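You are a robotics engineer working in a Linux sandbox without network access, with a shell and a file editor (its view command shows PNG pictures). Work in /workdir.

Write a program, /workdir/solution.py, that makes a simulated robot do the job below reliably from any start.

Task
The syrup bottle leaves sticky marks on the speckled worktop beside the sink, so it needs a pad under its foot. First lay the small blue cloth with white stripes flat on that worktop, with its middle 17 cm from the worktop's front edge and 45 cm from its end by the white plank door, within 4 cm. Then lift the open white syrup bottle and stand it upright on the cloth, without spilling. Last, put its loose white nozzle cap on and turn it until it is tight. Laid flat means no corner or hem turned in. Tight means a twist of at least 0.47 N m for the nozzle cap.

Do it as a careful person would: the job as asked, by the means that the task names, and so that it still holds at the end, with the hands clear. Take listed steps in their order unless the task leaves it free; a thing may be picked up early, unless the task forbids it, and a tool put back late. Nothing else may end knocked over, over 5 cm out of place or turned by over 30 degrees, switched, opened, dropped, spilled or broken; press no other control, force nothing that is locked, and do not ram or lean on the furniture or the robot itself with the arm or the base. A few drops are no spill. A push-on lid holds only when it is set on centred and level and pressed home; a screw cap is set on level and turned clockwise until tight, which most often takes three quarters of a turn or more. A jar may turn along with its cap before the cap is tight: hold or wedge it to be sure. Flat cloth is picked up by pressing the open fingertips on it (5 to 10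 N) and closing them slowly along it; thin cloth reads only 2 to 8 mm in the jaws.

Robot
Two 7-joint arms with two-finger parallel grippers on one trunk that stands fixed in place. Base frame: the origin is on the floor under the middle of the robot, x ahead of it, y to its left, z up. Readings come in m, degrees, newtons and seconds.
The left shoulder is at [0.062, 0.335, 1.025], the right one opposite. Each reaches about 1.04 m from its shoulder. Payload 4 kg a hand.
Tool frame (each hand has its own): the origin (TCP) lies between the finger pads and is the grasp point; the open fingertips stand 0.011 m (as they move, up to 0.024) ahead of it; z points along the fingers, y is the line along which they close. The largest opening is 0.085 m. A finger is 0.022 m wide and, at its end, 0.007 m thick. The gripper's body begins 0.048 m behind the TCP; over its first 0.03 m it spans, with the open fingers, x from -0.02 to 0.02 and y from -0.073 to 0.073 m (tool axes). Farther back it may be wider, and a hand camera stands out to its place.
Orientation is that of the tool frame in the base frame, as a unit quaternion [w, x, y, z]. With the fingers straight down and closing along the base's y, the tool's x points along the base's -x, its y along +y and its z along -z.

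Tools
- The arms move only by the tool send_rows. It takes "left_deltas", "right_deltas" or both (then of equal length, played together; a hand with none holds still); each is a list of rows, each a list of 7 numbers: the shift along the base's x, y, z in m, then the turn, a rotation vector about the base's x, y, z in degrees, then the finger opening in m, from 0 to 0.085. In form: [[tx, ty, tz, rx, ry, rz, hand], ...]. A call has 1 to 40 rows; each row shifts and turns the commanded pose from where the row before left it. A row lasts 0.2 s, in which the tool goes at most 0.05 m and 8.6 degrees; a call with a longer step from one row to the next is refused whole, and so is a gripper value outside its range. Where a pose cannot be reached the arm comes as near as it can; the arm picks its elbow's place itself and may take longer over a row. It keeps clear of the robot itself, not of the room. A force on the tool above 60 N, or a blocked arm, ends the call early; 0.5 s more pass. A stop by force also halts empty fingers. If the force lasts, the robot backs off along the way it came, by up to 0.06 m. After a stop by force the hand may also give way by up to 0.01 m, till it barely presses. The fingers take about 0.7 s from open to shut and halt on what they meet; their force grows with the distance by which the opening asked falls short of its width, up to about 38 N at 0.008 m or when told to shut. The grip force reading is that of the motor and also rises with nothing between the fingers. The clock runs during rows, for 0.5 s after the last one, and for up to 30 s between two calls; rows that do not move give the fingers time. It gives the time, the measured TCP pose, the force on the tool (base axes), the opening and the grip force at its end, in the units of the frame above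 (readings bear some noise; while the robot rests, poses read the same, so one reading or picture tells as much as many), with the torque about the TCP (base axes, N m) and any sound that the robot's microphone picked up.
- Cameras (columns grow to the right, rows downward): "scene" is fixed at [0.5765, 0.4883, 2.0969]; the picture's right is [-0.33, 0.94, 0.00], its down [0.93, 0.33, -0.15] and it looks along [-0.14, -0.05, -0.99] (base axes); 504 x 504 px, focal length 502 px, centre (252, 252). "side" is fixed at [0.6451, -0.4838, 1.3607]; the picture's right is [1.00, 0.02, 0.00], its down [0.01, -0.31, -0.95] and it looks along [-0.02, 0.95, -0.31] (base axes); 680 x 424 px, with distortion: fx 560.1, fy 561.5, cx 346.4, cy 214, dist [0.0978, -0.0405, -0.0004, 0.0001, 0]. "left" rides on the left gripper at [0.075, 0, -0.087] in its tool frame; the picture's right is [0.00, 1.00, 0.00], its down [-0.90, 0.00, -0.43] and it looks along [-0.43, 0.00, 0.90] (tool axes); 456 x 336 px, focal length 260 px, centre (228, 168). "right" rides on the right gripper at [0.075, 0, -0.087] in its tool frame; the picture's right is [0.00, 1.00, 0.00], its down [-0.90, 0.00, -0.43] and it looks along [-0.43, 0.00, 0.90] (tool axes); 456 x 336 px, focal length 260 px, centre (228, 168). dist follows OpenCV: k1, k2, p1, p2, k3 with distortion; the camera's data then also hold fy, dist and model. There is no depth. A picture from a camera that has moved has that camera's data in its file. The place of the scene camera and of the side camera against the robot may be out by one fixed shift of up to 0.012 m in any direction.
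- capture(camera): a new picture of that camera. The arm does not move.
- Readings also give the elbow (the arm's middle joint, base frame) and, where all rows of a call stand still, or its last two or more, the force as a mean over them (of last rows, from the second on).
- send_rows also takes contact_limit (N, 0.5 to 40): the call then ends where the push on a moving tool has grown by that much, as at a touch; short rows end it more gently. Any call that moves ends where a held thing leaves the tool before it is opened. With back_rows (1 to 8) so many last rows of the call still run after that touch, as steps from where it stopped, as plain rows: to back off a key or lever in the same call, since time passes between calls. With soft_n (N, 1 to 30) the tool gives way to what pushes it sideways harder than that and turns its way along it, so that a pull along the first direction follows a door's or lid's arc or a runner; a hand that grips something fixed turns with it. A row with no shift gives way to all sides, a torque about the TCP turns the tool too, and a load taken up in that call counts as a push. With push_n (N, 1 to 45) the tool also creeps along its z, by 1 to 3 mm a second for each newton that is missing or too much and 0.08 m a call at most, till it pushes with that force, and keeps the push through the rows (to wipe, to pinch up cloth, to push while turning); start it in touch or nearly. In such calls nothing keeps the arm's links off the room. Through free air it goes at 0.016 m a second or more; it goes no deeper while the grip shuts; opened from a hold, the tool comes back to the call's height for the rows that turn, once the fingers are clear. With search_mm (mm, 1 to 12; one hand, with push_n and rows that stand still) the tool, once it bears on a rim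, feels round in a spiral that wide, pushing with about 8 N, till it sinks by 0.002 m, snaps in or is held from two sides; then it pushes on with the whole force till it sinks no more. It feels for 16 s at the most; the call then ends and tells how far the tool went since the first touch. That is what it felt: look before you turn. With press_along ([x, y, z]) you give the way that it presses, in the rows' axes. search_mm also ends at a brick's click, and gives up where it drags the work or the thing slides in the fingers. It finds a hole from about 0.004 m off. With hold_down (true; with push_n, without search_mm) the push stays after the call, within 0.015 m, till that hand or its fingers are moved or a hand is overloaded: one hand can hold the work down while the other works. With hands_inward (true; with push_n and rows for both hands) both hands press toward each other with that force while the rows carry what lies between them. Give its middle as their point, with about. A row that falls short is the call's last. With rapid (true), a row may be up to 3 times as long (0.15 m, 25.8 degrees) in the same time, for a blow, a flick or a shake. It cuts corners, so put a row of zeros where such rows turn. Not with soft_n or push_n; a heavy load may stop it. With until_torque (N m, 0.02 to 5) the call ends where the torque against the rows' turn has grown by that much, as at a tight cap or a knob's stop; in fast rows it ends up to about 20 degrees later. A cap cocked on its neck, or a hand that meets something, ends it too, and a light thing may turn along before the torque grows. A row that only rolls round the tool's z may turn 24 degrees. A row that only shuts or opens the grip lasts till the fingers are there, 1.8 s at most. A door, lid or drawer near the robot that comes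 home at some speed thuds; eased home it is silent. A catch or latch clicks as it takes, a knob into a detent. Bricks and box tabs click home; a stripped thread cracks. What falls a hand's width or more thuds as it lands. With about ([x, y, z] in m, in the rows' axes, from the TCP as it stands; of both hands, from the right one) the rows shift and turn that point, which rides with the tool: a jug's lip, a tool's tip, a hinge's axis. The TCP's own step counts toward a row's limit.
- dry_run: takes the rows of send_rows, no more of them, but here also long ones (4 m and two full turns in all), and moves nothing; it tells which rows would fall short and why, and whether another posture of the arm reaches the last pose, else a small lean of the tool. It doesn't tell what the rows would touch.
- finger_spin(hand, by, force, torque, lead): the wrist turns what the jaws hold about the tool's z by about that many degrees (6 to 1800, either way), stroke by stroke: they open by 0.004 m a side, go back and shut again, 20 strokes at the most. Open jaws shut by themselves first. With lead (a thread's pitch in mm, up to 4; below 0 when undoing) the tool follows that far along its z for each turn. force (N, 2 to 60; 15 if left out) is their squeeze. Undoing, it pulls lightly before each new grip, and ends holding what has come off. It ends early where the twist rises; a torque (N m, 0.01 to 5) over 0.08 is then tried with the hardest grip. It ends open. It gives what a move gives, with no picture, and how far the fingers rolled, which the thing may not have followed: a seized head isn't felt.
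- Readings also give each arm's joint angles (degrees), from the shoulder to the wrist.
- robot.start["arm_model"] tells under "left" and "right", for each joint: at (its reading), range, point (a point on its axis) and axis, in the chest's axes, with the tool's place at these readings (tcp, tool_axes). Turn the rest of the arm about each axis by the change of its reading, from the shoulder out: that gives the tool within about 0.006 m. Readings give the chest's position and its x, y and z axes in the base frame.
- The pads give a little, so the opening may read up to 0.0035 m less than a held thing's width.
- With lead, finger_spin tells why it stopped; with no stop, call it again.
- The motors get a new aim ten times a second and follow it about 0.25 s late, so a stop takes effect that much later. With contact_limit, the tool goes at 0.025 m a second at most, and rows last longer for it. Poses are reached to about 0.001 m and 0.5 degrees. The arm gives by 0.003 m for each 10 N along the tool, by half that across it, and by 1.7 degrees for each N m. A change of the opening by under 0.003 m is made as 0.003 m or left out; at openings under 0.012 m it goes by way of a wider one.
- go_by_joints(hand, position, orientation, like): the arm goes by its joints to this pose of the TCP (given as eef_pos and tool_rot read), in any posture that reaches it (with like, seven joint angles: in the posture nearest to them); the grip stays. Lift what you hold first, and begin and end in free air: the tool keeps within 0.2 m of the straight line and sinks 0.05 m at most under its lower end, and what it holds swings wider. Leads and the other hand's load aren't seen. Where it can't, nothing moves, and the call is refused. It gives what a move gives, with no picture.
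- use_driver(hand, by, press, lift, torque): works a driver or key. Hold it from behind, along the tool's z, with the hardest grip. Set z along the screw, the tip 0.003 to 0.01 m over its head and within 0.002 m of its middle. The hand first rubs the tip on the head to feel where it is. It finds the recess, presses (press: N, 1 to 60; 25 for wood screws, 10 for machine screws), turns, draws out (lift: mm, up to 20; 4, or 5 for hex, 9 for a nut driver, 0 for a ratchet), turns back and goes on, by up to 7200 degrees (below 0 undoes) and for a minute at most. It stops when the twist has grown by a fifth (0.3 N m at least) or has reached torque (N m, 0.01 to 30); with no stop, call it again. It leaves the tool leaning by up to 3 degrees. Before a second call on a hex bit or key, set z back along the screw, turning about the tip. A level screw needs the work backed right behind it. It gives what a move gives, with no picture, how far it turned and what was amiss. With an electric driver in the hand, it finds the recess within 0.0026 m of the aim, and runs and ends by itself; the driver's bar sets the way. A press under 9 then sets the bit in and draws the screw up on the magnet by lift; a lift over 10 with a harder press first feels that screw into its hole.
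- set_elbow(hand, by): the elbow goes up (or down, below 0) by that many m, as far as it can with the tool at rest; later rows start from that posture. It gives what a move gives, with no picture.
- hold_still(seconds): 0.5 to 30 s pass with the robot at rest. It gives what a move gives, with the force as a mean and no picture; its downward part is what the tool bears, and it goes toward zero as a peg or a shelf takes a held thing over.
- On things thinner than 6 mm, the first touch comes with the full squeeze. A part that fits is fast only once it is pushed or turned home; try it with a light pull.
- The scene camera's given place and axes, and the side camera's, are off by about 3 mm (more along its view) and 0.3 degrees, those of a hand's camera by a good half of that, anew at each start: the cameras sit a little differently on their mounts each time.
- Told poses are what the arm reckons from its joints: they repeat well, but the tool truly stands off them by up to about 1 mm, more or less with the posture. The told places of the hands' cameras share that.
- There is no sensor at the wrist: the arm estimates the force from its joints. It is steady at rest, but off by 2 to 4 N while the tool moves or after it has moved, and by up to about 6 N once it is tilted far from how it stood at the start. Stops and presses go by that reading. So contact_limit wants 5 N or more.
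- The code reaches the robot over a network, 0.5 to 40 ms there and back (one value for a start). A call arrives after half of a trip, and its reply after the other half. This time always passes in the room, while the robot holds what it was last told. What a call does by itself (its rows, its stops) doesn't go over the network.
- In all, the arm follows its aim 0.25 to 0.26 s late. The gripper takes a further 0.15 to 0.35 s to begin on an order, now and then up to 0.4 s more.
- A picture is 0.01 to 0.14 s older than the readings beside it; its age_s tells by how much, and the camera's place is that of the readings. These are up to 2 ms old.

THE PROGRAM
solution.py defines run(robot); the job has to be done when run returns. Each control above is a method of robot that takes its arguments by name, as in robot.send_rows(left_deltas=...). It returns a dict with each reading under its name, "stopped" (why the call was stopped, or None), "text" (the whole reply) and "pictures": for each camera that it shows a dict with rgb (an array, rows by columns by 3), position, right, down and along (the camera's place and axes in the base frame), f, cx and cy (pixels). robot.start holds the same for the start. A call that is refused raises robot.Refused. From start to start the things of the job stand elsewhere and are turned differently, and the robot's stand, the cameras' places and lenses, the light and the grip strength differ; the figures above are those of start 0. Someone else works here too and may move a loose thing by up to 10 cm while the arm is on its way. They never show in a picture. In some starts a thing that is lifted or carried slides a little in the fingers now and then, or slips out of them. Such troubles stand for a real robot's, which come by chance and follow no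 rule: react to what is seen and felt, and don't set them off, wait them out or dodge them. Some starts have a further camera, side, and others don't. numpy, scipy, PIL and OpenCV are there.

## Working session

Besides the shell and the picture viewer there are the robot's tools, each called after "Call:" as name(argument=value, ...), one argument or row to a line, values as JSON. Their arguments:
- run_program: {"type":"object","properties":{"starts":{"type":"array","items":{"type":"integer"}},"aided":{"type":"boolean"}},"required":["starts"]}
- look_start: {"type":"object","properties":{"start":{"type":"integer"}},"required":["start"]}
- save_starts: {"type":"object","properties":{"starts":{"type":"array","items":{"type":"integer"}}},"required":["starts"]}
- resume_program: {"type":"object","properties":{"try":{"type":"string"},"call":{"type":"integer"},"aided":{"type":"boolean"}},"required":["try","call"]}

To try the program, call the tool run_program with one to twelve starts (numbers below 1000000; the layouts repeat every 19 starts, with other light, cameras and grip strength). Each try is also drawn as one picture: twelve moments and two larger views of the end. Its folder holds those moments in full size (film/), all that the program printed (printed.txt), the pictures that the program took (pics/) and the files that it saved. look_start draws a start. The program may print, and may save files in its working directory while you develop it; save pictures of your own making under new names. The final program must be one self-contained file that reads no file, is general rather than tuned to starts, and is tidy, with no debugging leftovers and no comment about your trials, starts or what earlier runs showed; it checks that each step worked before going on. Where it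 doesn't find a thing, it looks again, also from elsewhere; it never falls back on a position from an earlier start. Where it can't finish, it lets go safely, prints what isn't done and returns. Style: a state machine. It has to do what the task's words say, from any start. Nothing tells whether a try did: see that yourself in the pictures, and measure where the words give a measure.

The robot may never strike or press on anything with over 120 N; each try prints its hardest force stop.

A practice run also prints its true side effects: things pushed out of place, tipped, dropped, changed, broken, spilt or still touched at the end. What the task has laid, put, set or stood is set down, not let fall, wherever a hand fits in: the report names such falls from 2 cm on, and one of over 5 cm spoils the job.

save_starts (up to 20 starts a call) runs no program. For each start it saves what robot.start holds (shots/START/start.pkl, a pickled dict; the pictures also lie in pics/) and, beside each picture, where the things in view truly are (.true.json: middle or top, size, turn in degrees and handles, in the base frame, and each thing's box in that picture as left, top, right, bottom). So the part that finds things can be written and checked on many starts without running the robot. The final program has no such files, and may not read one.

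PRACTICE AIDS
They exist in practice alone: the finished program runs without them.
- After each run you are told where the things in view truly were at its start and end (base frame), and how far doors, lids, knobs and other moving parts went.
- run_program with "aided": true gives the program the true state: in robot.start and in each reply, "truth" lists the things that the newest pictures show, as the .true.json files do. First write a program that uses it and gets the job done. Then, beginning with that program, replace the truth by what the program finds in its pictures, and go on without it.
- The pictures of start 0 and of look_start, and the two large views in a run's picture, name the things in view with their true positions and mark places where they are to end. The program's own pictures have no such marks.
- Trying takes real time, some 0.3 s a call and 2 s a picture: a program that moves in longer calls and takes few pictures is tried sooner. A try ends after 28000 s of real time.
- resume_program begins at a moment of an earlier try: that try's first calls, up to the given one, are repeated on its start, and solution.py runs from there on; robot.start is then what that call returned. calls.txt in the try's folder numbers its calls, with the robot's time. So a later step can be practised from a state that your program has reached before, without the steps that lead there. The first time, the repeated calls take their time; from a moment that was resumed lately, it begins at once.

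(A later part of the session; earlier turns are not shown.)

```bash
cd /workdir/dev && for s in 17 11; do sed -n '/INJECT/,$p' ../runs/030_start$s/log.txt | grep -v 'look twists' | sed "s/cloth \[\[.*cap \[/cap [/; s/{'cloth.*'cap'/cap/; s/floor 0.9[0-9]*//; s/; the commanded.*//" | grep -v 'CHOOSE\|FIND_TH\|STAND_CAP_UP |' | awk '{k=$0; sub(/^\[[ 0-9.]*\] *look [0-9]+/,"",k); if(k!=p)print; p=k}' | cut -c1-150 | head -42; echo; done
```

```text
[ 122.3] INJECT after hold_bottle
[ 123.4]    ! send_rows ['heard: thud']
[ 124.9] HOLD_BOTTLE: injected slip
[ 124.9] RECOVER | look# 23 cap [[0.4804, 0.2089], None]  w 0.0
[ 143.8]    look joints go_by_joints [-10.0, 10.0, -3.0, 71.0, 0.0, 99.0, 1.0]
[ 146.4]    look 23 cap: ([0.408, 0.519, 0.923], 89.0, 109)}
[ 165.0] TURN_TOPPLED_CAP | look# 30 cap [[0.385, 0.514], 191]  w 0.0853
[ 168.8]    look 30 cap: ([0.408, 0.519, 0.923], 89.0, 109)}
[ 188.7]    ! send_rows ['stopped in row 6 (left hand): the held thing left the tool
[ 189.7]    touch True 32.8
[ 203.7]    look joints go_by_joints [-26.0, 28.0, 12.0, 47.0, -7.0, 96.0, 5.0]
[ 205.7]    look 32 cap: ([0.514, 0.623, 0.923], -106.0, 109)}
[ 231.5]    look joints go_by_joints [-24.0, 28.0, 18.0, 47.0, -10.0, 96.0, 6.0]
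[ 235.7]    ! send_rows ['stopped in row 1 (left hand): the held thing left the tool
[ 235.7] STAND_CAP_UP: the left hand did not get through: stopped in row 1 (left hand): the held thing left the tool
[ 235.7] RECOVER | look# 37 cap [[0.533, 0.6247], 11]  w 0.0
[ 240.7]    !joints [-31, 40, -1, 24, 1, 116, 90]
[ 245.6]    look joints go_by_joints [-25.0, 28.0, 13.0, 47.0, -8.0, 96.0, 5.0]
[ 248.8]    look 37 cap: ([0.549, 0.61, 0.923], -164.0, 109)}
[ 254.1] TURN_TOPPLED_CAP | look# 40 cap [[0.538, 0.6267], 123]  w 0.0853
[ 258.3]    look 40 cap: ([0.549, 0.61, 0.923], -164.0, 109)}
[ 278.6]    touch True 0.6
[ 292.5]    look joints go_by_joints [-27.0, 31.0, 12.0, 42.0, -8.0, 98.0, 4.0]
[ 295.4]    look 42 cap: ([0.523, 0.629, 0.923], 79.0, 109)}
[ 318.1]    ! send_rows ['heard: thud', 'stopped in row 13 (left hand): the held thing left the tool
[ 323.0]    ! go_by_joints ['heard: thud, thud, thud, thud']
[ 323.0]    look joints go_by_joints [-28.0, 29.0, 10.0, 44.0, -6.0, 97.0, 4.0]
[ 332.4]    touch True -1.7
[ 338.6]    ! send_rows ['left hand out of reach, approached as far as the arm can: row 3 (row 3: joint 6 at its end (1 is at the should']
[ 338.6]    !joints [-32, 44, -1, 18, 1, 118, 90]
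[ 343.6]    look joints go_by_joints [-27.0, 31.0, 12.0, 42.0, -7.0, 98.0, 4.0]
[ 345.9]    look 47 cap: ([0.523, 0.629, 0.923], 79.0, 109)}
[ 388.3] Giving up: the cap is not to be seen
[ 394.2]    look joints go_by_joints [2.0, 18.0, 2.0, 61.0, -1.0, 101.0, 2.0]
[ 394.9] Not done: tightening the cap

[ 132.6] INJECT after grip_cap
[ 137.3] GRIP_CAP: injected slip
[ 137.3] RECOVER | look# 26 cap [[0.5303, 0.2113], None]  w 0.0
[ 145.3]    look joints go_by_joints [18.0, 25.0, 8.0, 50.0, -4.0, 105.0, 3.0]
[ 148.2]    look 26 cap: ([0.476, 0.223, 0.923], 74.0, 109)}
[ 156.8] TURN_TOPPLED_CAP | look# 30 cap [[0.4973, 0.2173], 346]  w 0.0852
[ 160.2]    look 30 cap: ([0.476, 0.223, 0.923], 74.0, 109)}
[ 163.1] TURN_TOPPLED_CAP: the cap is no longer where it was
[ 163.1] RECOVER | look# 32 cap [[0.4973, 0.2173], 346]  w 0.0604
[ 168.9]    look joints go_by_joints [16.0, 20.0, 4.0, 58.0, -1.0, 102.0, 2.0]
[ 172.1]    look 32 cap: ([0.476, 0.223, 0.923], 74.0, 109)}
[ 178.2] TURN_TOPPLED_CAP | look# 35 cap [[0.4973, 0.2173], 346]  w 0.0852
[ 181.0]    look 35 cap: ([0.476, 0.223, 0.923], 74.0, 109)}
[ 197.4]    touch True 0.8
[ 206.0]    look joints go_by_joints [20.0, 28.0, 12.0, 47.0, -6.0, 96.0, 4.0]
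[ 207.8]    look 37 cap: ([0.575, 0.191, 0.923], 97.0, 109)}
[ 232.1]    look joints go_by_joints [19.0, 26.0, 10.0, 49.0, -5.0, 95.0, 3.0]
[ 233.9]    ! send_rows ['heard: thud', 'stopped in row 6 (left hand): the held thing left the tool
[ 233.9] STAND_CAP_UP: the left hand did not get through: stopped in row 6 (left hand): the held thing left the tool
[ 233.9] RECOVER | look# 42 cap [[0.5967, 0.1953], 9]  w 0.0
[ 240.2]    look joints go_by_joints [20.0, 27.0, 11.0, 48.0, -6.0, 95.0, 4.0]
[ 243.1]    look 42 cap: ([0.724, 0.098, 0.924], 59.0, 105)}
[ 263.4] TURN_TOPPLED_CAP | look# 49 cap [[0.706, 0.111], 146]  w 0.0852
[ 268.9]    look 49 cap: ([0.724, 0.098, 0.924], 59.0, 105)}
[ 282.3]    ! send_rows ['left hand out of reach, approached as far as the arm can: row 11 (row 11: joint 4, 6 at its end (1 is at the s']
[ 282.3]    !joints [11, 56, -11, 2, -3, 118, 72]
[ 282.3] TURN_TOPPLED_CAP: the left hand did not get through: out of reach
[ 282.3] RECOVER | look# 51 cap [[0.706, 0.111], 146]  w 0.034
[ 283.0]    !joints [11, 56, -11, 2, -3, 118, 72]
[ 290.3]    look joints go_by_joints [25.0, 33.0, 20.0, 42.0, -14.0, 87.0, 6.0]
[ 293.1]    ! send_rows ['stopped in row 4 (left hand): the held thing left the tool
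[ 293.1] RECOVER: the left hand did not get through: stopped in row 4 (left hand): the held thing left the tool
[ 293.1] RECOVER | look# 51 cap [[0.706, 0.111], 146]  w 0.024
[ 300.6]    look joints go_by_joints [25.0, 28.0, 23.0, 55.0, -15.0, 69.0, 8.0]
[ 303.8]    look 51 cap: ([0.757, 0.146, 0.923], 56.0, 109)}
[ 317.1] TURN_TOPPLED_CAP | look# 55 cap [[0.739, 0.16], 143]  w 0.0852
[ 322.1]    look 55 cap: ([0.757, 0.146, 0.923], 56.0, 109)}
[ 335.7]    ! send_rows ['left hand out of reach, approached as far as the arm can: row 7 (row 7: joint 4, 6 at its end (1 is at the sho']
[ 335.7]    !joints [8, 56, 60, 2, -76, 115, 60]
[ 335.7] TURN_TOPPLED_CAP: the left hand did not get through: out of reach
[ 335.7] RECOVER | look# 57 cap [[0.739, 0.16], 143]  w 0.034
[ 336.4]    !joints [8, 56, 60, 2, -76, 115, 60]
```

```bash
cd /workdir/dev && ls -la && wc -l p*.py && cat p1_head.py p3_arm.py
```

```text
total 372
drwxr-xr-x 3 agent agent  4096 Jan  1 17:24 .
drwxr-xr-x 7 agent agent  4096 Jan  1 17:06 ..
-rwxr-xr-x 1 agent agent   540 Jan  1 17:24 b2.sh
-rw-r--r-- 1 agent agent  2717 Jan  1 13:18 bench.py
-rwxr-xr-x 1 agent agent   549 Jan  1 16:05 brief.sh
-rwxr-xr-x 1 agent agent   261 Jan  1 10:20 build.sh
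-rw-r--r-- 1 agent agent 66017 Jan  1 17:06 core.py
-rw-r--r-- 1 agent agent  1298 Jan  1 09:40 e1.py
-rw-r--r-- 1 agent agent  1701 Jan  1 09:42 e2.py
-rw-r--r-- 1 agent agent  2807 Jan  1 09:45 e3.py
-rw-r--r-- 1 agent agent  1641 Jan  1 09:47 e4.py
-rw-r--r-- 1 agent agent   758 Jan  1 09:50 e5.py
-rw-r--r-- 1 agent agent  6784 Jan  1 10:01 e6.py
-rw-r--r-- 1 agent agent   957 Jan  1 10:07 e7.py
-rw-r--r-- 1 agent agent   176 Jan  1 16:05 ed.py
-rw-r--r-- 1 agent agent  1498 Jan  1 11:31 exp_twist.py
-rw-r--r-- 1 agent agent  3408 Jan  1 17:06 hook.py
-rw-r--r-- 1 agent agent  2463 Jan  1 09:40 lib0.py
-rw-r--r-- 1 agent agent  2146 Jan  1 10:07 lib1.py
-rw-r--r-- 1 agent agent   713 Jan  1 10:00 logs.py
-rw-r--r-- 1 agent agent   480 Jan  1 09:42 mont.py
-rw-r--r-- 1 agent agent   563 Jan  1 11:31 moved.py
drwxr-xr-x 2 agent agent  4096 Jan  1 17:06 old
-rw-r--r-- 1 agent agent  2582 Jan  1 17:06 p1_head.py
-rw-r--r-- 1 agent agent 17630 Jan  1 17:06 p2_vision.py
-rw-r--r-- 1 agent agent  9678 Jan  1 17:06 p3_arm.py
-rw-r--r-- 1 agent agent 12126 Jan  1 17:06 p4_plan.py
-rw-r--r-- 1 agent agent 24001 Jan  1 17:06 p5_job.py
-rw-r--r-- 1 agent agent   104 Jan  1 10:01 quiet.py
-rw-r--r-- 1 agent agent   980 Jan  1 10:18 t1.py
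-rw-r--r-- 1 agent agent   935 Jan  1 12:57 t10.py
-rw-r--r-- 1 agent agent   262 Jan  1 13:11 t11.py
-rw-r--r-- 1 agent agent   342 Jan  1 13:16 t12.py
-rw-r--r-- 1 agent agent  1390 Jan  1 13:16 t13.py
-rw-r--r-- 1 agent agent   300 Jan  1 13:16 t14.py
-rw-r--r-- 1 agent agent   760 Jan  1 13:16 t15.py
-rw-r--r-- 1 agent agent  1101 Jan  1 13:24 t16.py
-rw-r--r-- 1 agent agent  1176 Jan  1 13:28 t17.py
-rw-r--r-- 1 agent agent   127 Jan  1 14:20 t18.py
-rw-r--r-- 1 agent agent   685 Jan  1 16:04 t19.py
-rw-r--r-- 1 agent agent   723 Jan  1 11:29 t2.py
-rw-r--r-- 1 agent agent   553 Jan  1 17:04 t20.py
-rw-r--r-- 1 agent agent   704 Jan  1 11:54 t3.py
-rw-r--r-- 1 agent agent  1043 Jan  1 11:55 t4.py
-rw-r--r-- 1 agent agent   824 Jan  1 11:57 t5.py
-rw-r--r-- 1 agent agent  2294 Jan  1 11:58 t6.py
-rw-r--r-- 1 agent agent   562 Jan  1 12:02 t7.py
-rw-r--r-- 1 agent agent   405 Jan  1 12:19 t8.py
-rw-r--r-- 1 agent agent   605 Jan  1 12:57 t9.py
-rw-r--r-- 1 agent agent   738 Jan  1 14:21 tint.py
-rw-r--r-- 1 agent agent  1116 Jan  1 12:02 vis.py
-rw-r--r-- 1 agent agent   913 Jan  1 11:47 x_capslip.py
-rw-r--r-- 1 agent agent   975 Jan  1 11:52 x_drop.py
-rw-r--r-- 1 agent agent  2149 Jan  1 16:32 x_faults.py
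-rw-r--r-- 1 agent agent  1067 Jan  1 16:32 x_set1.py
-rw-r--r-- 1 agent agent   692 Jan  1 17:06 x_set2.py
-rw-r--r-- 1 agent agent  1510 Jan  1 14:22 x_spill.py
-rw-r--r-- 1 agent agent  1399 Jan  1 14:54 x_spill2.py
-rw-r--r-- 1 agent agent  1559 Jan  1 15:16 x_spill3.py
-rw-r--r-- 1 agent agent  1398 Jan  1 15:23 x_spill4.py
-rw-r--r-- 1 agent agent  1782 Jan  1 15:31 x_spill5.py
-rw-r--r-- 1 agent agent  1464 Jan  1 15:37 x_spill6.py
-rw-r--r-- 1 agent agent  1263 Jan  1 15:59 x_spill7.py
   92 p1_head.py
  346 p2_vision.py
  216 p3_arm.py
  258 p4_plan.py
  530 p5_job.py
 1442 total
"""Lay the cloth, stand the syrup bottle on it and screw the nozzle cap on.

The left hand finds the things with its own camera and moves them; the right
hand holds the bottle while the cap is turned. Lengths are in m, angles in
degrees, places in the base frame.
"""
from collections import Counter, namedtuple
from contextlib import suppress
from enum import Enum, auto

import cv2
import numpy as np
from scipy.spatial.transform import Rotation

# The job.
PAD_FROM_FRONT = 0.17
PAD_FROM_END = 0.45
PAD_TOLERANCE = 0.04
TIGHT_TWIST = 0.47

# The things.
USUAL_WORKTOP_HEIGHT = 0.9
WORKTOP_DEPTH = 0.6
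WORKTOP_LENGTH = 0.72
# Where the shelf and the wall cupboard begin: from the worktop's front, from its end and above it.
OVERHEAD_CORNERS = np.array([[0.38, 0.0, 0.57], [0.295, 0.7, 0.51]])
CLOTH_SIDE = 0.125
CLOTH_THICKNESS = 0.001
BOTTLE_HEIGHT = 0.146
BOTTLE_HALF_AXES = np.array([0.0425, 0.0265])
SHOULDER_HEIGHT = 0.103
NECK_RADIUS = 0.0135
NECK_LENGTH = 0.0155
CAP_RADIUS = 0.017
CAP_WIDTH = 2 * CAP_RADIUS
CAP_HEIGHT = 0.06
SKIRT_HEIGHT = 0.02
ARC_RADIUS = 0.011
SEATING_DEPTH = 0.013
THREAD_PITCH_MM = 4
# A toppled cap rests on its skirt's edge and its nozzle's tip.
TOPPLED_SKIRT_HEIGHT = 0.0195

# The gripper.
WIDE_OPEN = 0.085
AJAR = 0.06
SHUT = 0.0
FINGER_WIDTH = 0.022
CLEARANCE = 0.01


def unit(heading):
    return np.array([np.cos(np.radians(heading)), np.sin(np.radians(heading))])


def heading_of(vector):
    return float(np.degrees(np.arctan2(vector[1], vector[0])))


def turned(points, angle):
    c, s = unit(angle)
    return np.asarray(points) @ np.array([[c, s], [-s, c]])


def wrapped(angle, period):
    return (angle + period / 2) % period - period / 2


def distance(a, b):
    return float(np.linalg.norm(np.subtract(a, b)))


def at(xy, z):
    return np.array([xy[0], xy[1], z])


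def attitude(heading, tilt=0.0, roll=0.0):
    """Tool axes with the fingers tilted from straight down towards heading, the camera on the outer side."""
    return Rotation.from_euler("ZYX", [heading, -tilt, 180 + roll], degrees=True).as_matrix()


def finger_reach(opening):
    """How far the fingertips stand ahead of the TCP at this opening."""
    return float(np.interp(opening, [0.0, 0.03, 0.04, 0.06, 0.085], [0.0245, 0.0237, 0.023, 0.019, 0.011]))


def fingertips_at(xy, z, heading, tilt, opening):
    """Where the TCP stands when the fingertips are over xy with their lowest edge at the height z."""
    tips = at(xy, z + FINGER_WIDTH / 2 * abs(np.sin(np.radians(tilt))))
    return tips - finger_reach(opening) * attitude(heading, tilt)[:, 2]


# ---------------------------------------------------------------- arms

class Setback(Exception):
    """A step did not work out; the job goes on from a fresh look."""


class GiveUp(Exception):
    """The job cannot be finished."""


class Rig:
    """The robot and its newest readings."""

    def __init__(self, robot):
        self.robot = robot
        self.reading = robot.start

    def call(self, control, **arguments):
        try:
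            self.reading = getattr(self.robot, control)(**arguments)
        except self.robot.Refused as refusal:
            raise Setback(f"{control} was refused: {refusal}")
        return self.reading


class Arm:
    """One arm with its gripper and camera."""

    ROWS_A_CALL = 40
    TOUCH = 5.0

    def __init__(self, rig, side):
        self.rig, self.side = rig, side
        self.asked_opening = WIDE_OPEN
        self.mount_error = np.zeros(3)
        self.safe_height = self.position[2]
        self.worktop = None
        start = rig.reading
        model = start["arm_model"][side]
        shoulder, elbow, wrist = (np.array(model["point"][joint]) for joint in (1, 3, 5))
        self.shoulder = np.array(start["chest position"]) + shoulder @ np.array(start["chest axes"])
        self.upper_arm, self.forearm = distance(shoulder, elbow), distance(elbow, wrist)
        self.hand_length = distance(wrist, model["tcp"])
        self.camera = self.axes.T @ (np.array(start["pictures"][side]["position"]) - self.position)

    def _read(self, name):
        return self.rig.reading[f"{self.side}_{name}"]

    @property
    def position(self):
        return np.array(self._read("eef_pos"))

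    @property
    def axes(self):
        return Rotation.from_quat(np.roll(self._read("tool_rot"), -1)).as_matrix()

    @property
    def angles(self):
        """Heading, tilt and roll."""
        heading, pitch, roll = Rotation.from_matrix(self.axes).as_euler("ZYX", degrees=True)
        return np.array([self.in_range(heading, self.position), -pitch, wrapped(roll - 180, 360)])

    @property
    def opening(self):
        return self._read("gripper_width")

    @property
    def twist(self):
        """The torque on the tool about the upright."""
        return self._read("ft_torque")[2]

    def in_range(self, heading, position):
        """The same heading, counted so that no turn leads through the place where the wrist runs out of turn."""
        return self.outward(position) + wrapped(heading - self.outward(position), 360)

    def grips(self, width):
        return self.asked_opening == SHUT and abs(self.opening - width) < 0.003

    def outward(self, xy):
        """The heading from the shoulder to a place."""
        return heading_of(xy[:2] - self.shoulder[:2])

    def reaches(self, position, heading, tilt):
        """Whether a pose leaves play in the elbow and the wrist, and room above the wrist."""
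        fingers = attitude(heading, tilt)[:, 2]
        wrist = position - self.hand_length * fingers
        span = distance(wrist, self.shoulder)
        if not 0.38 < span / (self.upper_arm + self.forearm) < 0.955:
            return False
        slope = (np.arcsin((wrist - self.shoulder)[2] / span)
                 - np.arccos((self.forearm ** 2 + span ** 2 - self.upper_arm ** 2) / (2 * self.forearm * span)))
        bend = np.degrees(np.arccos(fingers @ at(np.cos(slope) * unit(self.outward(wrist)), np.sin(slope))))
        return bend < 110 and (self.worktop is None or self.worktop.gap_overhead(wrist) > 0.085)

    def tilt_to_reach(self, position, heading, tilt):
        """The tilt nearest to the given one with which the hand reaches a pose."""
        tilts = (tilt + more for more in (0, 10, -10, 20, -20, 30, -30, 40))
        return next((t for t in tilts if self.reaches(position, heading, t)), tilt)

    def look(self):
        picture = self.rig.robot.capture(camera=self.side)["pictures"][self.side]
        return View(picture, self.position, self.axes, self.opening, self.mount_error)

    def send(self, rows, **options):
        """Play the rows; returns why they were stopped, or None."""
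        for first in range(0, len(rows), self.ROWS_A_CALL):
            part = np.array(rows[first:first + self.ROWS_A_CALL], float).tolist()
            stopped = self.rig.call("send_rows", **{f"{self.side}_deltas": part}, **options)["stopped"]
            if stopped:
                return stopped
        return None

    def _rows_to(self, position, heading, tilt, step, gently):
        start, axes = self.angles, self.axes
        turn = np.zeros(3) if heading is None else np.array([self.in_range(heading, position), tilt, 0.0]) - start
        shift = position - self.position
        count = max(np.linalg.norm(shift) / step, np.linalg.norm(turn) / (4.0 if gently else 6.0))
        shares = np.linspace(0, 1, int(count * (1.5 if gently else 1.0)) + 2)
        if gently:
            shares = shares ** 2 * (3 - 2 * shares)
        rows = []
        for before, share in zip(shares, shares[1:]):
            new_axes = attitude(*(start + share * turn))
            rotation = Rotation.from_matrix(new_axes @ axes.T).as_rotvec(degrees=True)
            rows.append([*(shift * (share - before)), *rotation, self.asked_opening])
            axes = new_axes
        return rows

    def move(self, position, heading=None, tilt=0.0, opening=None, step=0.04, gently=False, **options):
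        """Go straight to a pose through free air; without a heading the attitude stays."""
        if opening is not None:
            self.asked_opening = opening
        stopped = self.send(self._rows_to(position, heading, tilt, step, gently), **options)
        if stopped or distance(self.position, position) > 0.008:
            raise Setback(f"the {self.side} hand did not get through: {stopped or 'out of reach'}")

    def move_by_joints(self, position, axes, posture):
        orientation = np.roll(Rotation.from_matrix(axes).as_quat(), 1).tolist()
        reply = self.rig.call("go_by_joints", hand=self.side, position=position.tolist(), orientation=orientation,
                              like=posture)
        if distance(self.position, position) > 0.02:
            raise Setback(f"the {self.side} hand did not get through: {reply['stopped']}")

    def settle(self, position, heading):
        """Take out what is left of the error at a pose that matters."""
        if distance(self.position, position) > 0.0004:
            self.move(position, heading)

    def rise(self, z=None, step=0.02):
        """Go straight up to the height z, or to the height that is clear of all things."""
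        position = at(self.position, z or self.safe_height)
        if self.position[2] < position[2] - 0.002:
            heading, tilt, _ = self.angles
            self.move(position, heading, self.tilt_to_reach(position, heading, max(tilt, 0)), step=step)

    def unwind(self):
        """Bring the joints back to the middle of their ranges, high above the things, if that can be done."""
        position = at(self.position, self.safe_height + 0.05)
        with suppress(Setback):
            self.rise(position[2])
        if self.position[2] > self.safe_height - 0.01:
            heading = self.outward(position)
            axes = attitude(heading, self.tilt_to_reach(position, heading, 0))
            with suppress(Setback):
                self.move_by_joints(position, axes, [-heading, 15, 0, 80, 0, 80, 0])

    def travel(self, position, heading, tilt=0.0, opening=None):
        """Go to a pose by a way that passes over all things."""
        if distance(self.position[:2], position[:2]) > 0.015:
            self.rise()
            if position[2] < self.safe_height - 0.002:
                above = at(position, self.safe_height)
                self.move(above, heading, self.tilt_to_reach(above, heading, tilt), opening)
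        self.move(position, heading, tilt, opening)

    def feel_down(self, expected, beyond, step=0.004):
        """Sink slowly till something is met, at most so far beyond the expected height; tells whether it was.

        The force reading wavers, so a touch above the expected height counts only once it repeats.
        """
        for _ in range(6):
            start = self.position[2]
            rows = self._rows_to(at(self.position, expected - beyond), None, 0.0, step, False)
            if not self.send(rows, contact_limit=self.TOUCH):
                return False
            if self.position[2] < expected + 0.0015 or start - self.position[2] < 0.001:
                break
        return True

    def stay(self, rows=3, **options):
        return self.send([[0, 0, 0, 0, 0, 0, self.asked_opening]] * rows, **options)

    def set_opening(self, opening):
        self.asked_opening = opening
        self.stay(1)

    def close_on(self, width):
        """Shut on a thing of this width, slowly for the last of the way; tells whether it is held."""
        gaps = [gap for gap in (0.016, 0.012, 0.008, 0.004, 0.0) if width + gap < self.opening + 0.002]
        self.send([[0, 0, 0, 0, 0, 0, width + gap] for gap in gaps])
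        self.set_opening(SHUT)
        return self.grips(width)

    def spin(self, degrees, **options):
        """Turn what the fingers hold, stroke by stroke; returns how far they rolled."""
        reply = self.rig.call("finger_spin", hand=self.side, by=float(degrees), **options)
        self.asked_opening = SHUT if self._read("grasp_force") > 5 else self.opening
        return abs(reply["fingers rolled"])

    def let_go(self):
        """Open a little, go up clear of all things and open fully."""
        self.set_opening(AJAR)
        self.rise()
        self.set_opening(WIDE_OPEN)
```

```bash
cd /workdir/dev && cat p4_plan.py
```

```text
# ---------------------------------------------------------------- room to move

Slide = namedtuple("Slide", "touch shift heading tilt")


def box_points(x_range, y_range):
    xs, ys = (np.linspace(low, high, int((high - low) / 0.012) + 2) for low, high in (x_range, y_range))
    return np.stack(np.meshgrid(xs, ys), -1).reshape(-1, 2)


def hand_points(position, heading, tilt):
    """Points all over the half open gripper, its camera and the wrist."""
    tip, wide = finger_reach(AJAR), AJAR / 2
    boxes = [((-0.011, 0.011), (-wide - 0.01, wide + 0.01), (tip, -0.015)),
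             ((-0.02, 0.02), (-wide - 0.03, wide + 0.03), (-0.02, -0.05, -0.08)),
             ((-0.038, 0.038), (-0.038, 0.038), (-0.085, -0.12, -0.16, -0.2, -0.24, -0.28)),
             ((0.03, 0.095), (-0.02, 0.02), (-0.068, -0.105)),
             ((-0.065, -0.03), (-0.018, 0.018), (-0.11, -0.15))]
    points = [(x, y, z) for x_range, y_range, levels in boxes for x, y in box_points(x_range, y_range) for z in levels]
    return position + np.array(points) @ attitude(heading, tilt).T


def cloth_points(cloth):
    half = CLOTH_SIDE / 2 + 0.002
    return cloth.middle + turned(box_points((-half, half), (-half, half)), cloth.yaw)


def swept(points, shift):
    """The ground that the points pass over in a level shift."""
    shares = np.linspace(0, 1, int(np.linalg.norm(shift) / 0.01) + 2)
    return np.vstack([np.atleast_2d(points)[:, :2] + share * shift for share in shares])


def gap_to_place(points, place):
    return float(np.min(np.linalg.norm(points[:, :2] - place, axis=1), initial=np.inf))


def gap_to_bottle(points, bottle):
    """The least level distance from the points to the bottle's oval."""
    local = turned(np.atleast_2d(points)[:, :2] - bottle.middle, -bottle.yaw) + 1e-9
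    radius = np.linalg.norm(local, axis=1)
    return float(np.min(radius - radius / np.linalg.norm(local / BOTTLE_HALF_AXES, axis=1), initial=np.inf))


# ---------------------------------------------------------------- the scene

class Scene:
    """What is known of the worktop and the things on it, found with one hand's camera."""

    # Poses of that hand (position, heading, tilt) from which its camera overlooks the worktop.
    LOOKOUTS = (((0.42, 0.60, 1.26), 90, 28), ((0.45, 0.42, 1.26), 0, 35), ((0.36, 0.30, 1.26), 0, 35))
    OTHER_LOOKOUTS = (((0.36, 0.56, 1.26), 0, 35), ((0.55, 0.55, 1.24), 40, 40), ((0.52, 0.33, 1.24), -10, 35))
    # The arm's joint angles at the first of them; from there all its work lies well inside the joints' ranges.
    LOOKOUT_POSTURE = [-15, 11, 5, 61, 25, 96, -64]
    SEARCH_RADIUS = 0.11

    def __init__(self, arm):
        self.arm = arm
        self.overview = []
        self.worktop = self.cloth = self.bottle = self.cap = None
        self.cap_may_be_on = False

    @property
    def floor(self):
        return self.worktop.height

    @property
    def goal(self):
        return self.worktop.place(PAD_FROM_FRONT, PAD_FROM_END)

    def cloth_is_in_place(self):
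        return distance(self.cloth.middle, self.goal) < 0.55 * PAD_TOLERANCE

    def bottle_is_on_cloth(self):
        return distance(self.bottle.middle, self.cloth.middle) < 0.018

    def set_worktop(self, worktop):
        self.worktop = self.arm.worktop = worktop
        self.arm.safe_height = self.floor + BOTTLE_HEIGHT + 0.07

    def expect_cap_on(self):
        self.cap_may_be_on = True
        self.arm.safe_height = self.floor + BOTTLE_HEIGHT + CAP_HEIGHT + 0.03

    # ---- looking

    def views_from(self, lookouts):
        self.arm.rise()
        views = []
        for position, heading, tilt in lookouts:
            self.arm.move(np.array(position), heading, tilt)
            views.append(self.arm.look())
        return views

    def pose_to_look_down(self, xy, height, heading=None):
        """The pose that has the camera straight above a place, the hand tilted as far as its reach asks."""
        heading = self.arm.outward(xy) if heading is None else heading
        for tilt in (12, 20, 30, 40, 50, 60):
            position = at(xy, self.floor + height) - attitude(heading, tilt) @ self.arm.camera
            if self.arm.reaches(position, heading, tilt):
                break
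        return position, heading, tilt

    def look_down(self, xy, height, heading=None):
        self.arm.travel(*self.pose_to_look_down(xy, height, heading))
        return self.arm.look()

    def measure_worktop(self):
        position, heading, tilt = self.LOOKOUTS[0]
        self.arm.move_by_joints(np.array(position), attitude(heading, tilt), self.LOOKOUT_POSTURE)
        self.overview = self.views_from(self.LOOKOUTS)
        height = find_height(*self.overview[1:])
        worktop = height and find_worktop(self.overview, height)
        if not worktop:
            self.overview += self.views_from(self.OTHER_LOOKOUTS)
            height = height or find_height(self.overview[1], self.overview[3])
            worktop = height and find_worktop(self.overview, height)
        if not worktop:
            raise GiveUp("the worktop's edges are not to be seen")
        self.set_worktop(worktop)

    def guesses(self, thing, spot_in):
        """Places to look for a thing: where it was seen last, then what ever wider looks suggest."""
        yield from spot_in(self.overview) if thing is None else [thing.middle]
        for lookouts in (self.LOOKOUTS, self.OTHER_LOOKOUTS):
            yield from spot_in(self.views_from(lookouts))

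    def spot_cloth(self, views):
        found = [cloth for cloth in (find_cloth(view, self.worktop) for view in views) if cloth]
        return [cloth.middle for cloth in sorted(found, key=lambda cloth: not cloth.whole)[:1]]

    def spot_bottle(self, views):
        return spot(views, self.worktop, bottle_likeness, SHOULDER_HEIGHT, 0.07)

    def spot_cap(self, views):
        views = [view.hide(self.bottle, self.floor) for view in views]
        beside_bottle = [self.bottle.middle + 0.07 * unit(self.bottle.yaw + side) for side in (90, -90)]
        return spot(views, self.worktop, cap_likeness, SKIRT_HEIGHT, 0.04) + beside_bottle

    def locate_cloth(self):
        for guess in self.guesses(self.cloth, self.spot_cloth):
            whole = None
            for height in (0.34, 0.37, 0.32, 0.4):
                cloth = find_cloth(self.look_down(guess, height).hide(self.bottle, self.floor), self.worktop)
                if cloth is None:
                    break
                if cloth.whole and distance(cloth.middle, guess) < 0.04:
                    whole = cloth
                    if cloth.flat:
                        break
                guess = cloth.middle
            if whole:
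                self.cloth = whole
                return
        raise GiveUp("the cloth is not to be seen")

    def locate_bottle(self, heading=None):
        capped = self.cap_may_be_on and not self.arm.grips(CAP_WIDTH)
        for guess in self.guesses(self.bottle, self.spot_bottle):
            for _ in range(4):
                view = self.look_down(guess, BOTTLE_HEIGHT + (0.2 if capped else 0.17), heading)
                search = (view, guess, self.floor, self.SEARCH_RADIUS)
                bottle = (capped and fit_capped_bottle(*search)) or fit_open_bottle(*search)
                if bottle is None:
                    break
                if distance(bottle.middle, guess) < 0.008:
                    self.bottle = bottle
                    return
                guess = bottle.middle
        raise GiveUp("the bottle is not to be seen standing")

    def locate_cap(self):
        for guess in self.guesses(self.cap, self.spot_cap):
            for _ in range(3):
                view = self.look_down(guess, 0.31).hide(self.bottle, self.floor)
                cap = fit_cap(view, guess, self.floor, self.SEARCH_RADIUS)
                if cap is None:
                    break
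                if distance(cap.middle, guess) < 0.015:
                    self.cap = cap
                    return
                guess = cap.middle
        raise GiveUp("the cap is not to be seen")

    def true_camera(self):
        """Find how far the camera sits off its given place, by the bottle's mouth seen from two sides."""
        self.arm.mount_error = np.zeros(3)
        seen = []
        for turn in (80, -80):
            self.locate_bottle(self.arm.outward(self.bottle.middle) + turn)
            seen.append((self.bottle.middle, self.arm.axes[:2, :2]))
        (first, first_axes), (second, second_axes) = seen
        error = np.linalg.solve(first_axes - second_axes, second - first)
        if np.linalg.norm(error) > 0.008:
            raise Setback("the bottle has moved between two looks")
        self.arm.mount_error = at(error, 0.0)
        self.bottle = self.bottle._replace(middle=second + second_axes @ error)

    # ---- room

    def low_parts(self, position, heading, tilt):
        """The parts of the hand that could meet the bottle."""
        hand = hand_points(position, heading, tilt)
        return hand[hand[:, 2] < self.floor + BOTTLE_HEIGHT + CLEARANCE]

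    def has_room(self, position, heading, tilt):
        """Whether the hand reaches a pose and is clear of the bottle and the walls there."""
        return (self.arm.reaches(position, heading, tilt)
                and gap_to_bottle(self.low_parts(position, heading, tilt), self.bottle) > CLEARANCE
                and self.worktop.gap_to_walls(hand_points(position, heading, tilt)) > CLEARANCE)

    def places_near(self, xy):
        """Places on the front part of the worktop, the nearest first."""
        local = box_points((0.09, 0.38), (0.14, WORKTOP_LENGTH - 0.07))
        return sorted((self.worktop.place(*point) for point in local), key=lambda place: distance(place, xy))

    def cap_is_in_the_way(self, cap, margin=0.0):
        """Whether a cap there hinders standing the bottle on the cloth, or being taken afterwards."""
        way = swept(self.bottle.middle, self.goal - self.bottle.middle)
        return gap_to_place(way, cap) < 0.07 + margin or distance(cap, self.goal) < 0.12 + margin

    def places_for_cap(self):
        cloth_way = swept(cloth_points(self.cloth), self.goal - self.cloth.middle)
        return (place for place in self.places_near(self.cap.middle)
                if gap_to_place(cloth_way, place) > 0.06 and distance(place, self.bottle.middle) > 0.15
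                and not self.cap_is_in_the_way(place, 0.03))

    def places_for_bottle(self):
        start, cap = self.bottle.middle, self.cap.middle
        cloth_way = swept(cloth_points(self.cloth), self.goal - self.cloth.middle)
        return (place for place in self.places_near(start)
                if gap_to_place(cloth_way, place) > 0.08 and distance(place, cap) > 0.18
                and distance(place, start) > 0.04
                and gap_to_place(swept(start, place - start), cap) > min(distance(start, cap) - 0.002, 0.1))

    def slides(self):
        """Ways to draw the cloth to the goal by its leading half that keep clear of the bottle, the plainest first."""
        offsets = [np.zeros(2)] + [radius * unit(angle) for radius in (0.007, 0.014) for angle in range(0, 360, 45)]
        for offset in offsets:
            shift = self.goal + offset - self.cloth.middle
            if gap_to_bottle(swept(cloth_points(self.cloth), shift), self.bottle) < CLEARANCE:
                continue
            touch = self.cloth.middle + 0.033 * unit(heading_of(shift))
            outward = self.arm.outward(touch)
            square = outward + wrapped(heading_of(shift) - outward, 180)
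            for heading in (square, square - 25, square + 25):
                tilt = self.arm.tilt_to_reach(at(touch, self.floor + 0.1), heading, 0)
                pose = (fingertips_at(touch, self.floor, heading, tilt, AJAR), heading, tilt)
                if self.has_room(*pose) and gap_to_bottle(swept(self.low_parts(*pose), shift), self.bottle) > CLEARANCE:
                    yield Slide(touch, shift, heading, tilt)


def first(options, what):
    for option in options:
        return option
    raise GiveUp(f"there is no {what}")
```

```bash
cd /workdir/dev && sed -n 1,330p p5_job.py
```

```text
# ---------------------------------------------------------------- the job

class State(Enum):
    MEASURE_WORKTOP = auto()
    FIND_THINGS = auto()
    FEEL_WORKTOP = auto()
    CHOOSE_STEP = auto()
    SLIDE_CLOTH = auto()
    GRIP_BOTTLE = auto()
    CARRY_BOTTLE = auto()
    CHECK_BOTTLE = auto()
    GRIP_CAP = auto()
    HOLD_BOTTLE = auto()
    FEEL_RIM = auto()
    SET_CAP_ON = auto()
    TIGHTEN = auto()
    LET_GO = auto()
    FINAL_CHECK = auto()
    CLEAR_BOTTLE = auto()
    CLEAR_CAP = auto()
    STAND_CAP_UP = auto()
    TURN_TOPPLED_CAP = auto()
    UNDO_CAP = auto()
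    RECOVER = auto()
    DONE = auto()


class Load(Enum):
    """What the left hand has closed on."""
    NOTHING = auto()
    BOTTLE = auto()
    CAP = auto()


class Job:
    """The state machine. Each state's method does its step, checks it and returns the next state."""

    MOST_VISITS = 16
    # Where the right hand waits: position, axes and joint angles.
    RIGHT_HAND_PARK = (np.array([0.38, -0.15, 1.2]), attitude(180), [29, 8, 0, 69, 0, 103, 151])
    CARRYING_HEIGHT = 0.03
    HOLDING_TILT = 80
    # The TCP's height over the foot of the upright cap that it holds.
    CAP_HANG = finger_reach(CAP_WIDTH) + 0.003
    # The hand's tilts before and after it tips a toppled cap upright.
    TIPPING_TILTS = (60, -38)

    def __init__(self, robot):
        rig = Rig(robot)
        self.left, self.right = Arm(rig, "left"), Arm(rig, "right")
        self.scene = Scene(self.left)
        self.load = Load.NOTHING
        self.slide = self.bottle_aside = self.cap_grip = None
        self.right_way_back = []
        self.rim_touch = self.doubted_place = None
        self.seating_tries = self.cap_turn = 0
        self.height_felt = self.camera_trued = False
        self.cloth_laid = self.bottle_stood = self.cap_tight = False

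    def run(self):
        state, visits = State.MEASURE_WORKTOP, Counter()
        try:
            while state is not State.DONE:
                visits[state] += 1
                if visits[state] > self.MOST_VISITS:
                    raise GiveUp(f"{state.name} keeps coming round")
                try:
                    state = getattr(self, state.name.lower())()
                except Setback as setback:
                    print(f"{state.name}: {setback}")
                    state = State.RECOVER
        except GiveUp as reason:
            print(f"Giving up: {reason}")
            try:
                self.free_hands()
            except (Setback, GiveUp) as trouble:
                print(f"While letting go: {trouble}")
        steps = {"laying the cloth": self.cloth_laid, "standing the bottle on it": self.bottle_stood,
                 "tightening the cap": self.cap_tight}
        missing = [step for step, done in steps.items() if not done]
        print("Not done: " + ", ".join(missing) if missing else "The job is done.")

    @property
    def floor(self):
        return self.scene.floor

    # ---- taking stock

    def measure_worktop(self):
        self.free_right_hand()
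        self.scene.measure_worktop()
        return State.FIND_THINGS

    def find_things(self):
        self.scene.locate_bottle()
        if self.scene.bottle.capped:
            return State.HOLD_BOTTLE
        self.cap_turn, self.cap_tight = 0, False
        self.scene.locate_cap()
        return State.CHOOSE_STEP if self.height_felt else State.FEEL_WORKTOP

    def feel_worktop(self):
        """Touch the worktop, since the grips need its height more exactly than the pictures give it."""
        arm, scene = self.left, self.scene
        poses = ((fingertips_at(place, self.floor, 0, 0, AJAR), arm.outward(place), 0)
                 for place in scene.places_near(scene.goal)
                 if distance(place, scene.cap.middle) > 0.1 and distance(place, scene.bottle.middle) > 0.12)
        contact, heading, _ = first((pose for pose in poses if scene.has_room(*pose)), "free spot on the worktop")
        arm.travel(contact + [0, 0, 0.03], heading, 0, AJAR)
        if not arm.feel_down(contact[2] - 0.02, 0.0) or arm.position[2] > contact[2] + 0.02:
            raise Setback("the fingertips did not meet the worktop")
        height = self.floor + arm.position[2] - contact[2]
        scene.set_worktop(find_worktop(scene.overview, height) or scene.worktop)
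        scene.worktop.height, self.height_felt = height, True
        arm.let_go()
        return State.CHOOSE_STEP

    def make_sure(self, shown, thing):
        """Break off where a close view misses a thing, unless a fresh look has since found it in that same place."""
        if not shown and (self.doubted_place is None or distance(thing.middle, self.doubted_place) > 0.004):
            self.doubted_place = thing.middle
            raise Setback(f"the {type(thing).__name__.lower()} is no longer where it was")

    def check_cloth(self):
        scene = self.scene
        scene.locate_cloth()
        self.cloth_laid = scene.cloth.flat and scene.cloth_is_in_place()
        self.bottle_stood = scene.bottle_is_on_cloth()

    def choose_step(self):
        """Go on with the first step that is still open, or with what is in its way."""
        scene = self.scene
        self.bottle_aside = None
        self.check_cloth()
        if scene.cap.lying is not None:
            return State.STAND_CAP_UP
        if not scene.cloth_is_in_place():
            return self.choose_slide()
        if not self.cloth_laid:
            raise GiveUp("the cloth does not lie flat")
        if self.bottle_stood:
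            return State.CHECK_BOTTLE
        return State.CLEAR_CAP if scene.cap_is_in_the_way(scene.cap.middle) else State.GRIP_BOTTLE

    def choose_slide(self):
        scene, in_the_way = self.scene, State.CLEAR_BOTTLE
        for self.slide in scene.slides():
            ground = swept(cloth_points(scene.cloth), self.slide.shift)
            if gap_to_place(ground, scene.cap.middle) > CAP_RADIUS + CLEARANCE:
                return State.SLIDE_CLOTH
            in_the_way = State.CLEAR_CAP
        return in_the_way

    # ---- the cloth

    def slide_cloth(self):
        """Draw the cloth along the worktop under two fingertips, which keeps it flat."""
        arm, scene = self.left, self.scene
        touch, shift, heading, tilt = self.slide
        contact = fingertips_at(touch, self.floor + CLOTH_THICKNESS, heading, tilt, AJAR)
        for height in (0.09, 0.02):
            arm.travel(contact + [0, 0, height], heading, tilt, AJAR)
            self.make_sure(shows_cloth(arm.look(), scene.cloth, self.floor), scene.cloth)
        if not arm.feel_down(contact[2], 0.008) or arm.position[2] > contact[2] + 0.008:
            raise Setback("the fingertips did not meet the cloth")
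        press = {"push_n": 4, "press_along": [0, 0, -1]}
        arm.stay(3, **press)
        count = min(int(np.linalg.norm(shift) / 0.009) + 1, Arm.ROWS_A_CALL)
        stopped = arm.send([[*(shift / count), 0, 0, 0, 0, AJAR]] * count, **press)
        arm.rise(contact[2] + 0.03, step=0.01)
        if stopped:
            raise Setback(f"the slide was stopped: {stopped}")
        scene.cloth = scene.cloth._replace(middle=scene.cloth.middle + shift)
        arm.let_go()
        return State.CHOOSE_STEP

    # ---- the bottle

    def neck_grip(self, xy, heading, tilt):
        """Where the TCP stands when the fingertips hold the neck just above the shoulder."""
        return fingertips_at(xy, self.floor + BOTTLE_HEIGHT - NECK_LENGTH - 0.0035, heading, tilt, 2 * NECK_RADIUS)

    def bottle_turn(self):
        """The turn that points the bottle's long axis at the right shoulder once it is on the cloth."""
        if self.bottle_aside is not None:
            return 0.0
        return wrapped(self.right.outward(self.scene.cloth.middle) - self.scene.bottle.yaw, 180)

    def neck_poses(self):
        arm, scene = self.left, self.scene
        outward, turn = arm.outward(scene.bottle.middle), self.bottle_turn()
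        for tilt in (30, 40, 50):
            for heading in (outward - turn / 2, outward - turn / 4, outward, outward + 30):
                grip = self.neck_grip(scene.bottle.middle, heading, tilt)
                if (arm.reaches(grip + [0, 0, 0.05], heading, tilt)
                        and scene.worktop.gap_to_walls(hand_points(grip, heading, tilt)) > 0):
                    yield grip, heading, tilt

    def grip_bottle(self):
        arm, scene = self.left, self.scene
        expected = scene.bottle.middle
        scene.locate_bottle()
        if distance(scene.bottle.middle, expected) > 0.02:
            return State.CHOOSE_STEP
        grip, heading, tilt = first(self.neck_poses(), "way to the bottle's neck")
        arm.travel(grip + [0, 0, 0.05], heading, tilt, AJAR)
        for position in (grip + [0, 0, 0.02], grip):
            self.make_sure(shows_mouth(arm.look(), scene.bottle, self.floor), scene.bottle)
            arm.move(position, heading, tilt, step=0.008)
        if not arm.close_on(2 * NECK_RADIUS - 0.0005):
            raise Setback("the fingers did not close on the neck")
        self.load = Load.BOTTLE
        return State.CARRY_BOTTLE

    def carry_bottle(self):
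        """Lift the bottle, carry it upright and low, and stand it down."""
        arm, scene = self.left, self.scene
        target = scene.cloth.middle if self.bottle_aside is None else self.bottle_aside
        heading, tilt, _ = arm.angles
        turn, lift = self.bottle_turn(), [0, 0, self.CARRYING_HEIGHT]
        self.bottle_stood = False
        arm.move(arm.position + lift, step=0.01, gently=True)
        arm.move(self.neck_grip(target, heading + turn, tilt) + lift, heading + turn, tilt, step=0.018, gently=True)
        scene.bottle = Bottle(target, scene.bottle.yaw + turn)
        self.stand_bottle()
        return State.CHECK_BOTTLE if self.bottle_aside is None else State.FIND_THINGS

    def stand_bottle(self):
        arm = self.left
        arm.feel_down(self.neck_grip(arm.position, 0, arm.angles[1])[2] + CLOTH_THICKNESS, 0.008)
        self.load = Load.NOTHING
        arm.let_go()

    def holding_heading(self):
        """The way the bottle's long axis points, away from the right shoulder."""
        outward = self.right.outward(self.scene.bottle.middle)
        return outward + wrapped(self.scene.bottle.yaw - outward, 180)

    def check_bottle(self):
        scene = self.scene
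        scene.locate_bottle()
        self.check_cloth()
        if not (self.cloth_laid and self.bottle_stood):
            return State.CHOOSE_STEP
        if abs(self.holding_heading() - self.right.outward(scene.bottle.middle)) > 15:
            return State.GRIP_BOTTLE
        if not self.camera_trued:
            scene.true_camera()
            self.camera_trued = True
        return State.GRIP_CAP

    # ---- the cap

    def close_on_cap(self, grip, heading, tilt):
        arm = self.left
        arm.travel(grip + [0, 0, 0.06], heading, tilt, AJAR)
        for position in (grip + [0, 0, 0.02], grip):
            self.make_sure(shows_cap(arm.look(), self.scene.cap, self.floor), self.scene.cap)
            arm.move(position, heading, tilt, step=0.005, contact_limit=3 * Arm.TOUCH)
        if not arm.close_on(CAP_WIDTH):
            raise Setback("the fingers did not close on the cap")
        self.load, self.cap_grip = Load.CAP, (grip[2], tilt)

    def take_upright_cap(self):
        """Grip the standing cap by its skirt from straight above; tells whether there was room for that."""
        arm, scene = self.left, self.scene
        scene.locate_cap()
        if scene.cap.lying is not None:
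            raise Setback("the cap has toppled")
        grip = at(scene.cap.middle, self.floor + self.CAP_HANG)
        headings = (arm.outward(grip) + turn for turn in (0, -30, 30, -60, 60, -90, 90, -120, 120))
        poses = ((grip, heading, arm.tilt_to_reach(grip, heading, 0)) for heading in headings)
        _, heading, tilt = next((pose for pose in poses if scene.has_room(*pose)), (None, None, None))
        if heading is None:
            return False
        if scene.has_room(*scene.pose_to_look_down(grip, 0.19, heading)):
            view = scene.look_down(grip, 0.19, heading).hide(scene.bottle, self.floor)
            cap = fit_standing_cap(view, scene.cap.middle, self.floor, 0.008)
            self.make_sure(cap is not None, scene.cap)
            scene.cap = cap or scene.cap
        self.close_on_cap(at(scene.cap.middle, grip[2]), heading, tilt)
        return True

    def room_to_put_cap(self, position, heading, tilt):
        above = position + [0, 0, 0.05]
        way_down = ((above, heading, max(tilt, 0)), (above, heading, tilt), (position, heading, tilt))
        return all(self.scene.has_room(*pose) for pose in way_down)

    def put_cap_down(self, position, heading, tilt):
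        """Carry the cap to a place and set it down; the hand leans back only once it is low."""
        arm, above = self.left, position + [0, 0, 0.05]
        arm.travel(above, heading, max(tilt, 0))
        arm.move(above, heading, tilt)
        arm.feel_down(position[2], 0.008)
        self.scene.cap, self.load = Cap(position[:2]), Load.NOTHING
        arm.let_go()

    def put_cap_aside(self):
        """Put the cap down at a free place in just the way it was taken up."""
        height, tilt = self.cap_grip
        poses = ((at(place, height), self.left.outward(place) + turn, tilt)
                 for place in self.scene.places_for_cap() for turn in (-30, 30))
        self.put_cap_down(*first((pose for pose in poses if self.room_to_put_cap(*pose)), "free place for the cap"))

    def grip_cap(self):
        if not self.take_upright_cap():
            return State.CLEAR_BOTTLE
        if abs(self.left.angles[1]) > 3:
            # A cap that had to be taken aslant is put nearer, to be taken again from straight above.
            self.put_cap_aside()
            return State.FIND_THINGS
        return State.HOLD_BOTTLE

    def capping_heading(self):
        return self.left.outward(self.scene.bottle.middle) - 20

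    def hold_bottle(self):
        """Take the bottle by its flat sides with the right hand, along its long axis, while the left camera watches."""
        arm, scene = self.right, self.scene
        scene.locate_bottle(self.capping_heading())
        self.bottle_stood = scene.bottle_is_on_cloth()
        if not (self.bottle_stood or scene.bottle.capped):
            raise Setback("the bottle has left the cloth")
        heading = self.holding_heading()
        axes = attitude(heading, self.HOLDING_TILT)
        grip = at(scene.bottle.middle, self.floor + 0.06) - 0.008 * axes[:, 2]
        before = grip - 0.09 * axes[:, 2]
        # Elbow up and the wrist bent back, with all joints well inside their ranges.
        arm.move_by_joints(before + [0, 0, 0.07], axes, [arm.outward(grip), 45, 0, 95, 0, -40, 0])
        for position, step in ((before, 0.02), (grip, 0.012)):
```

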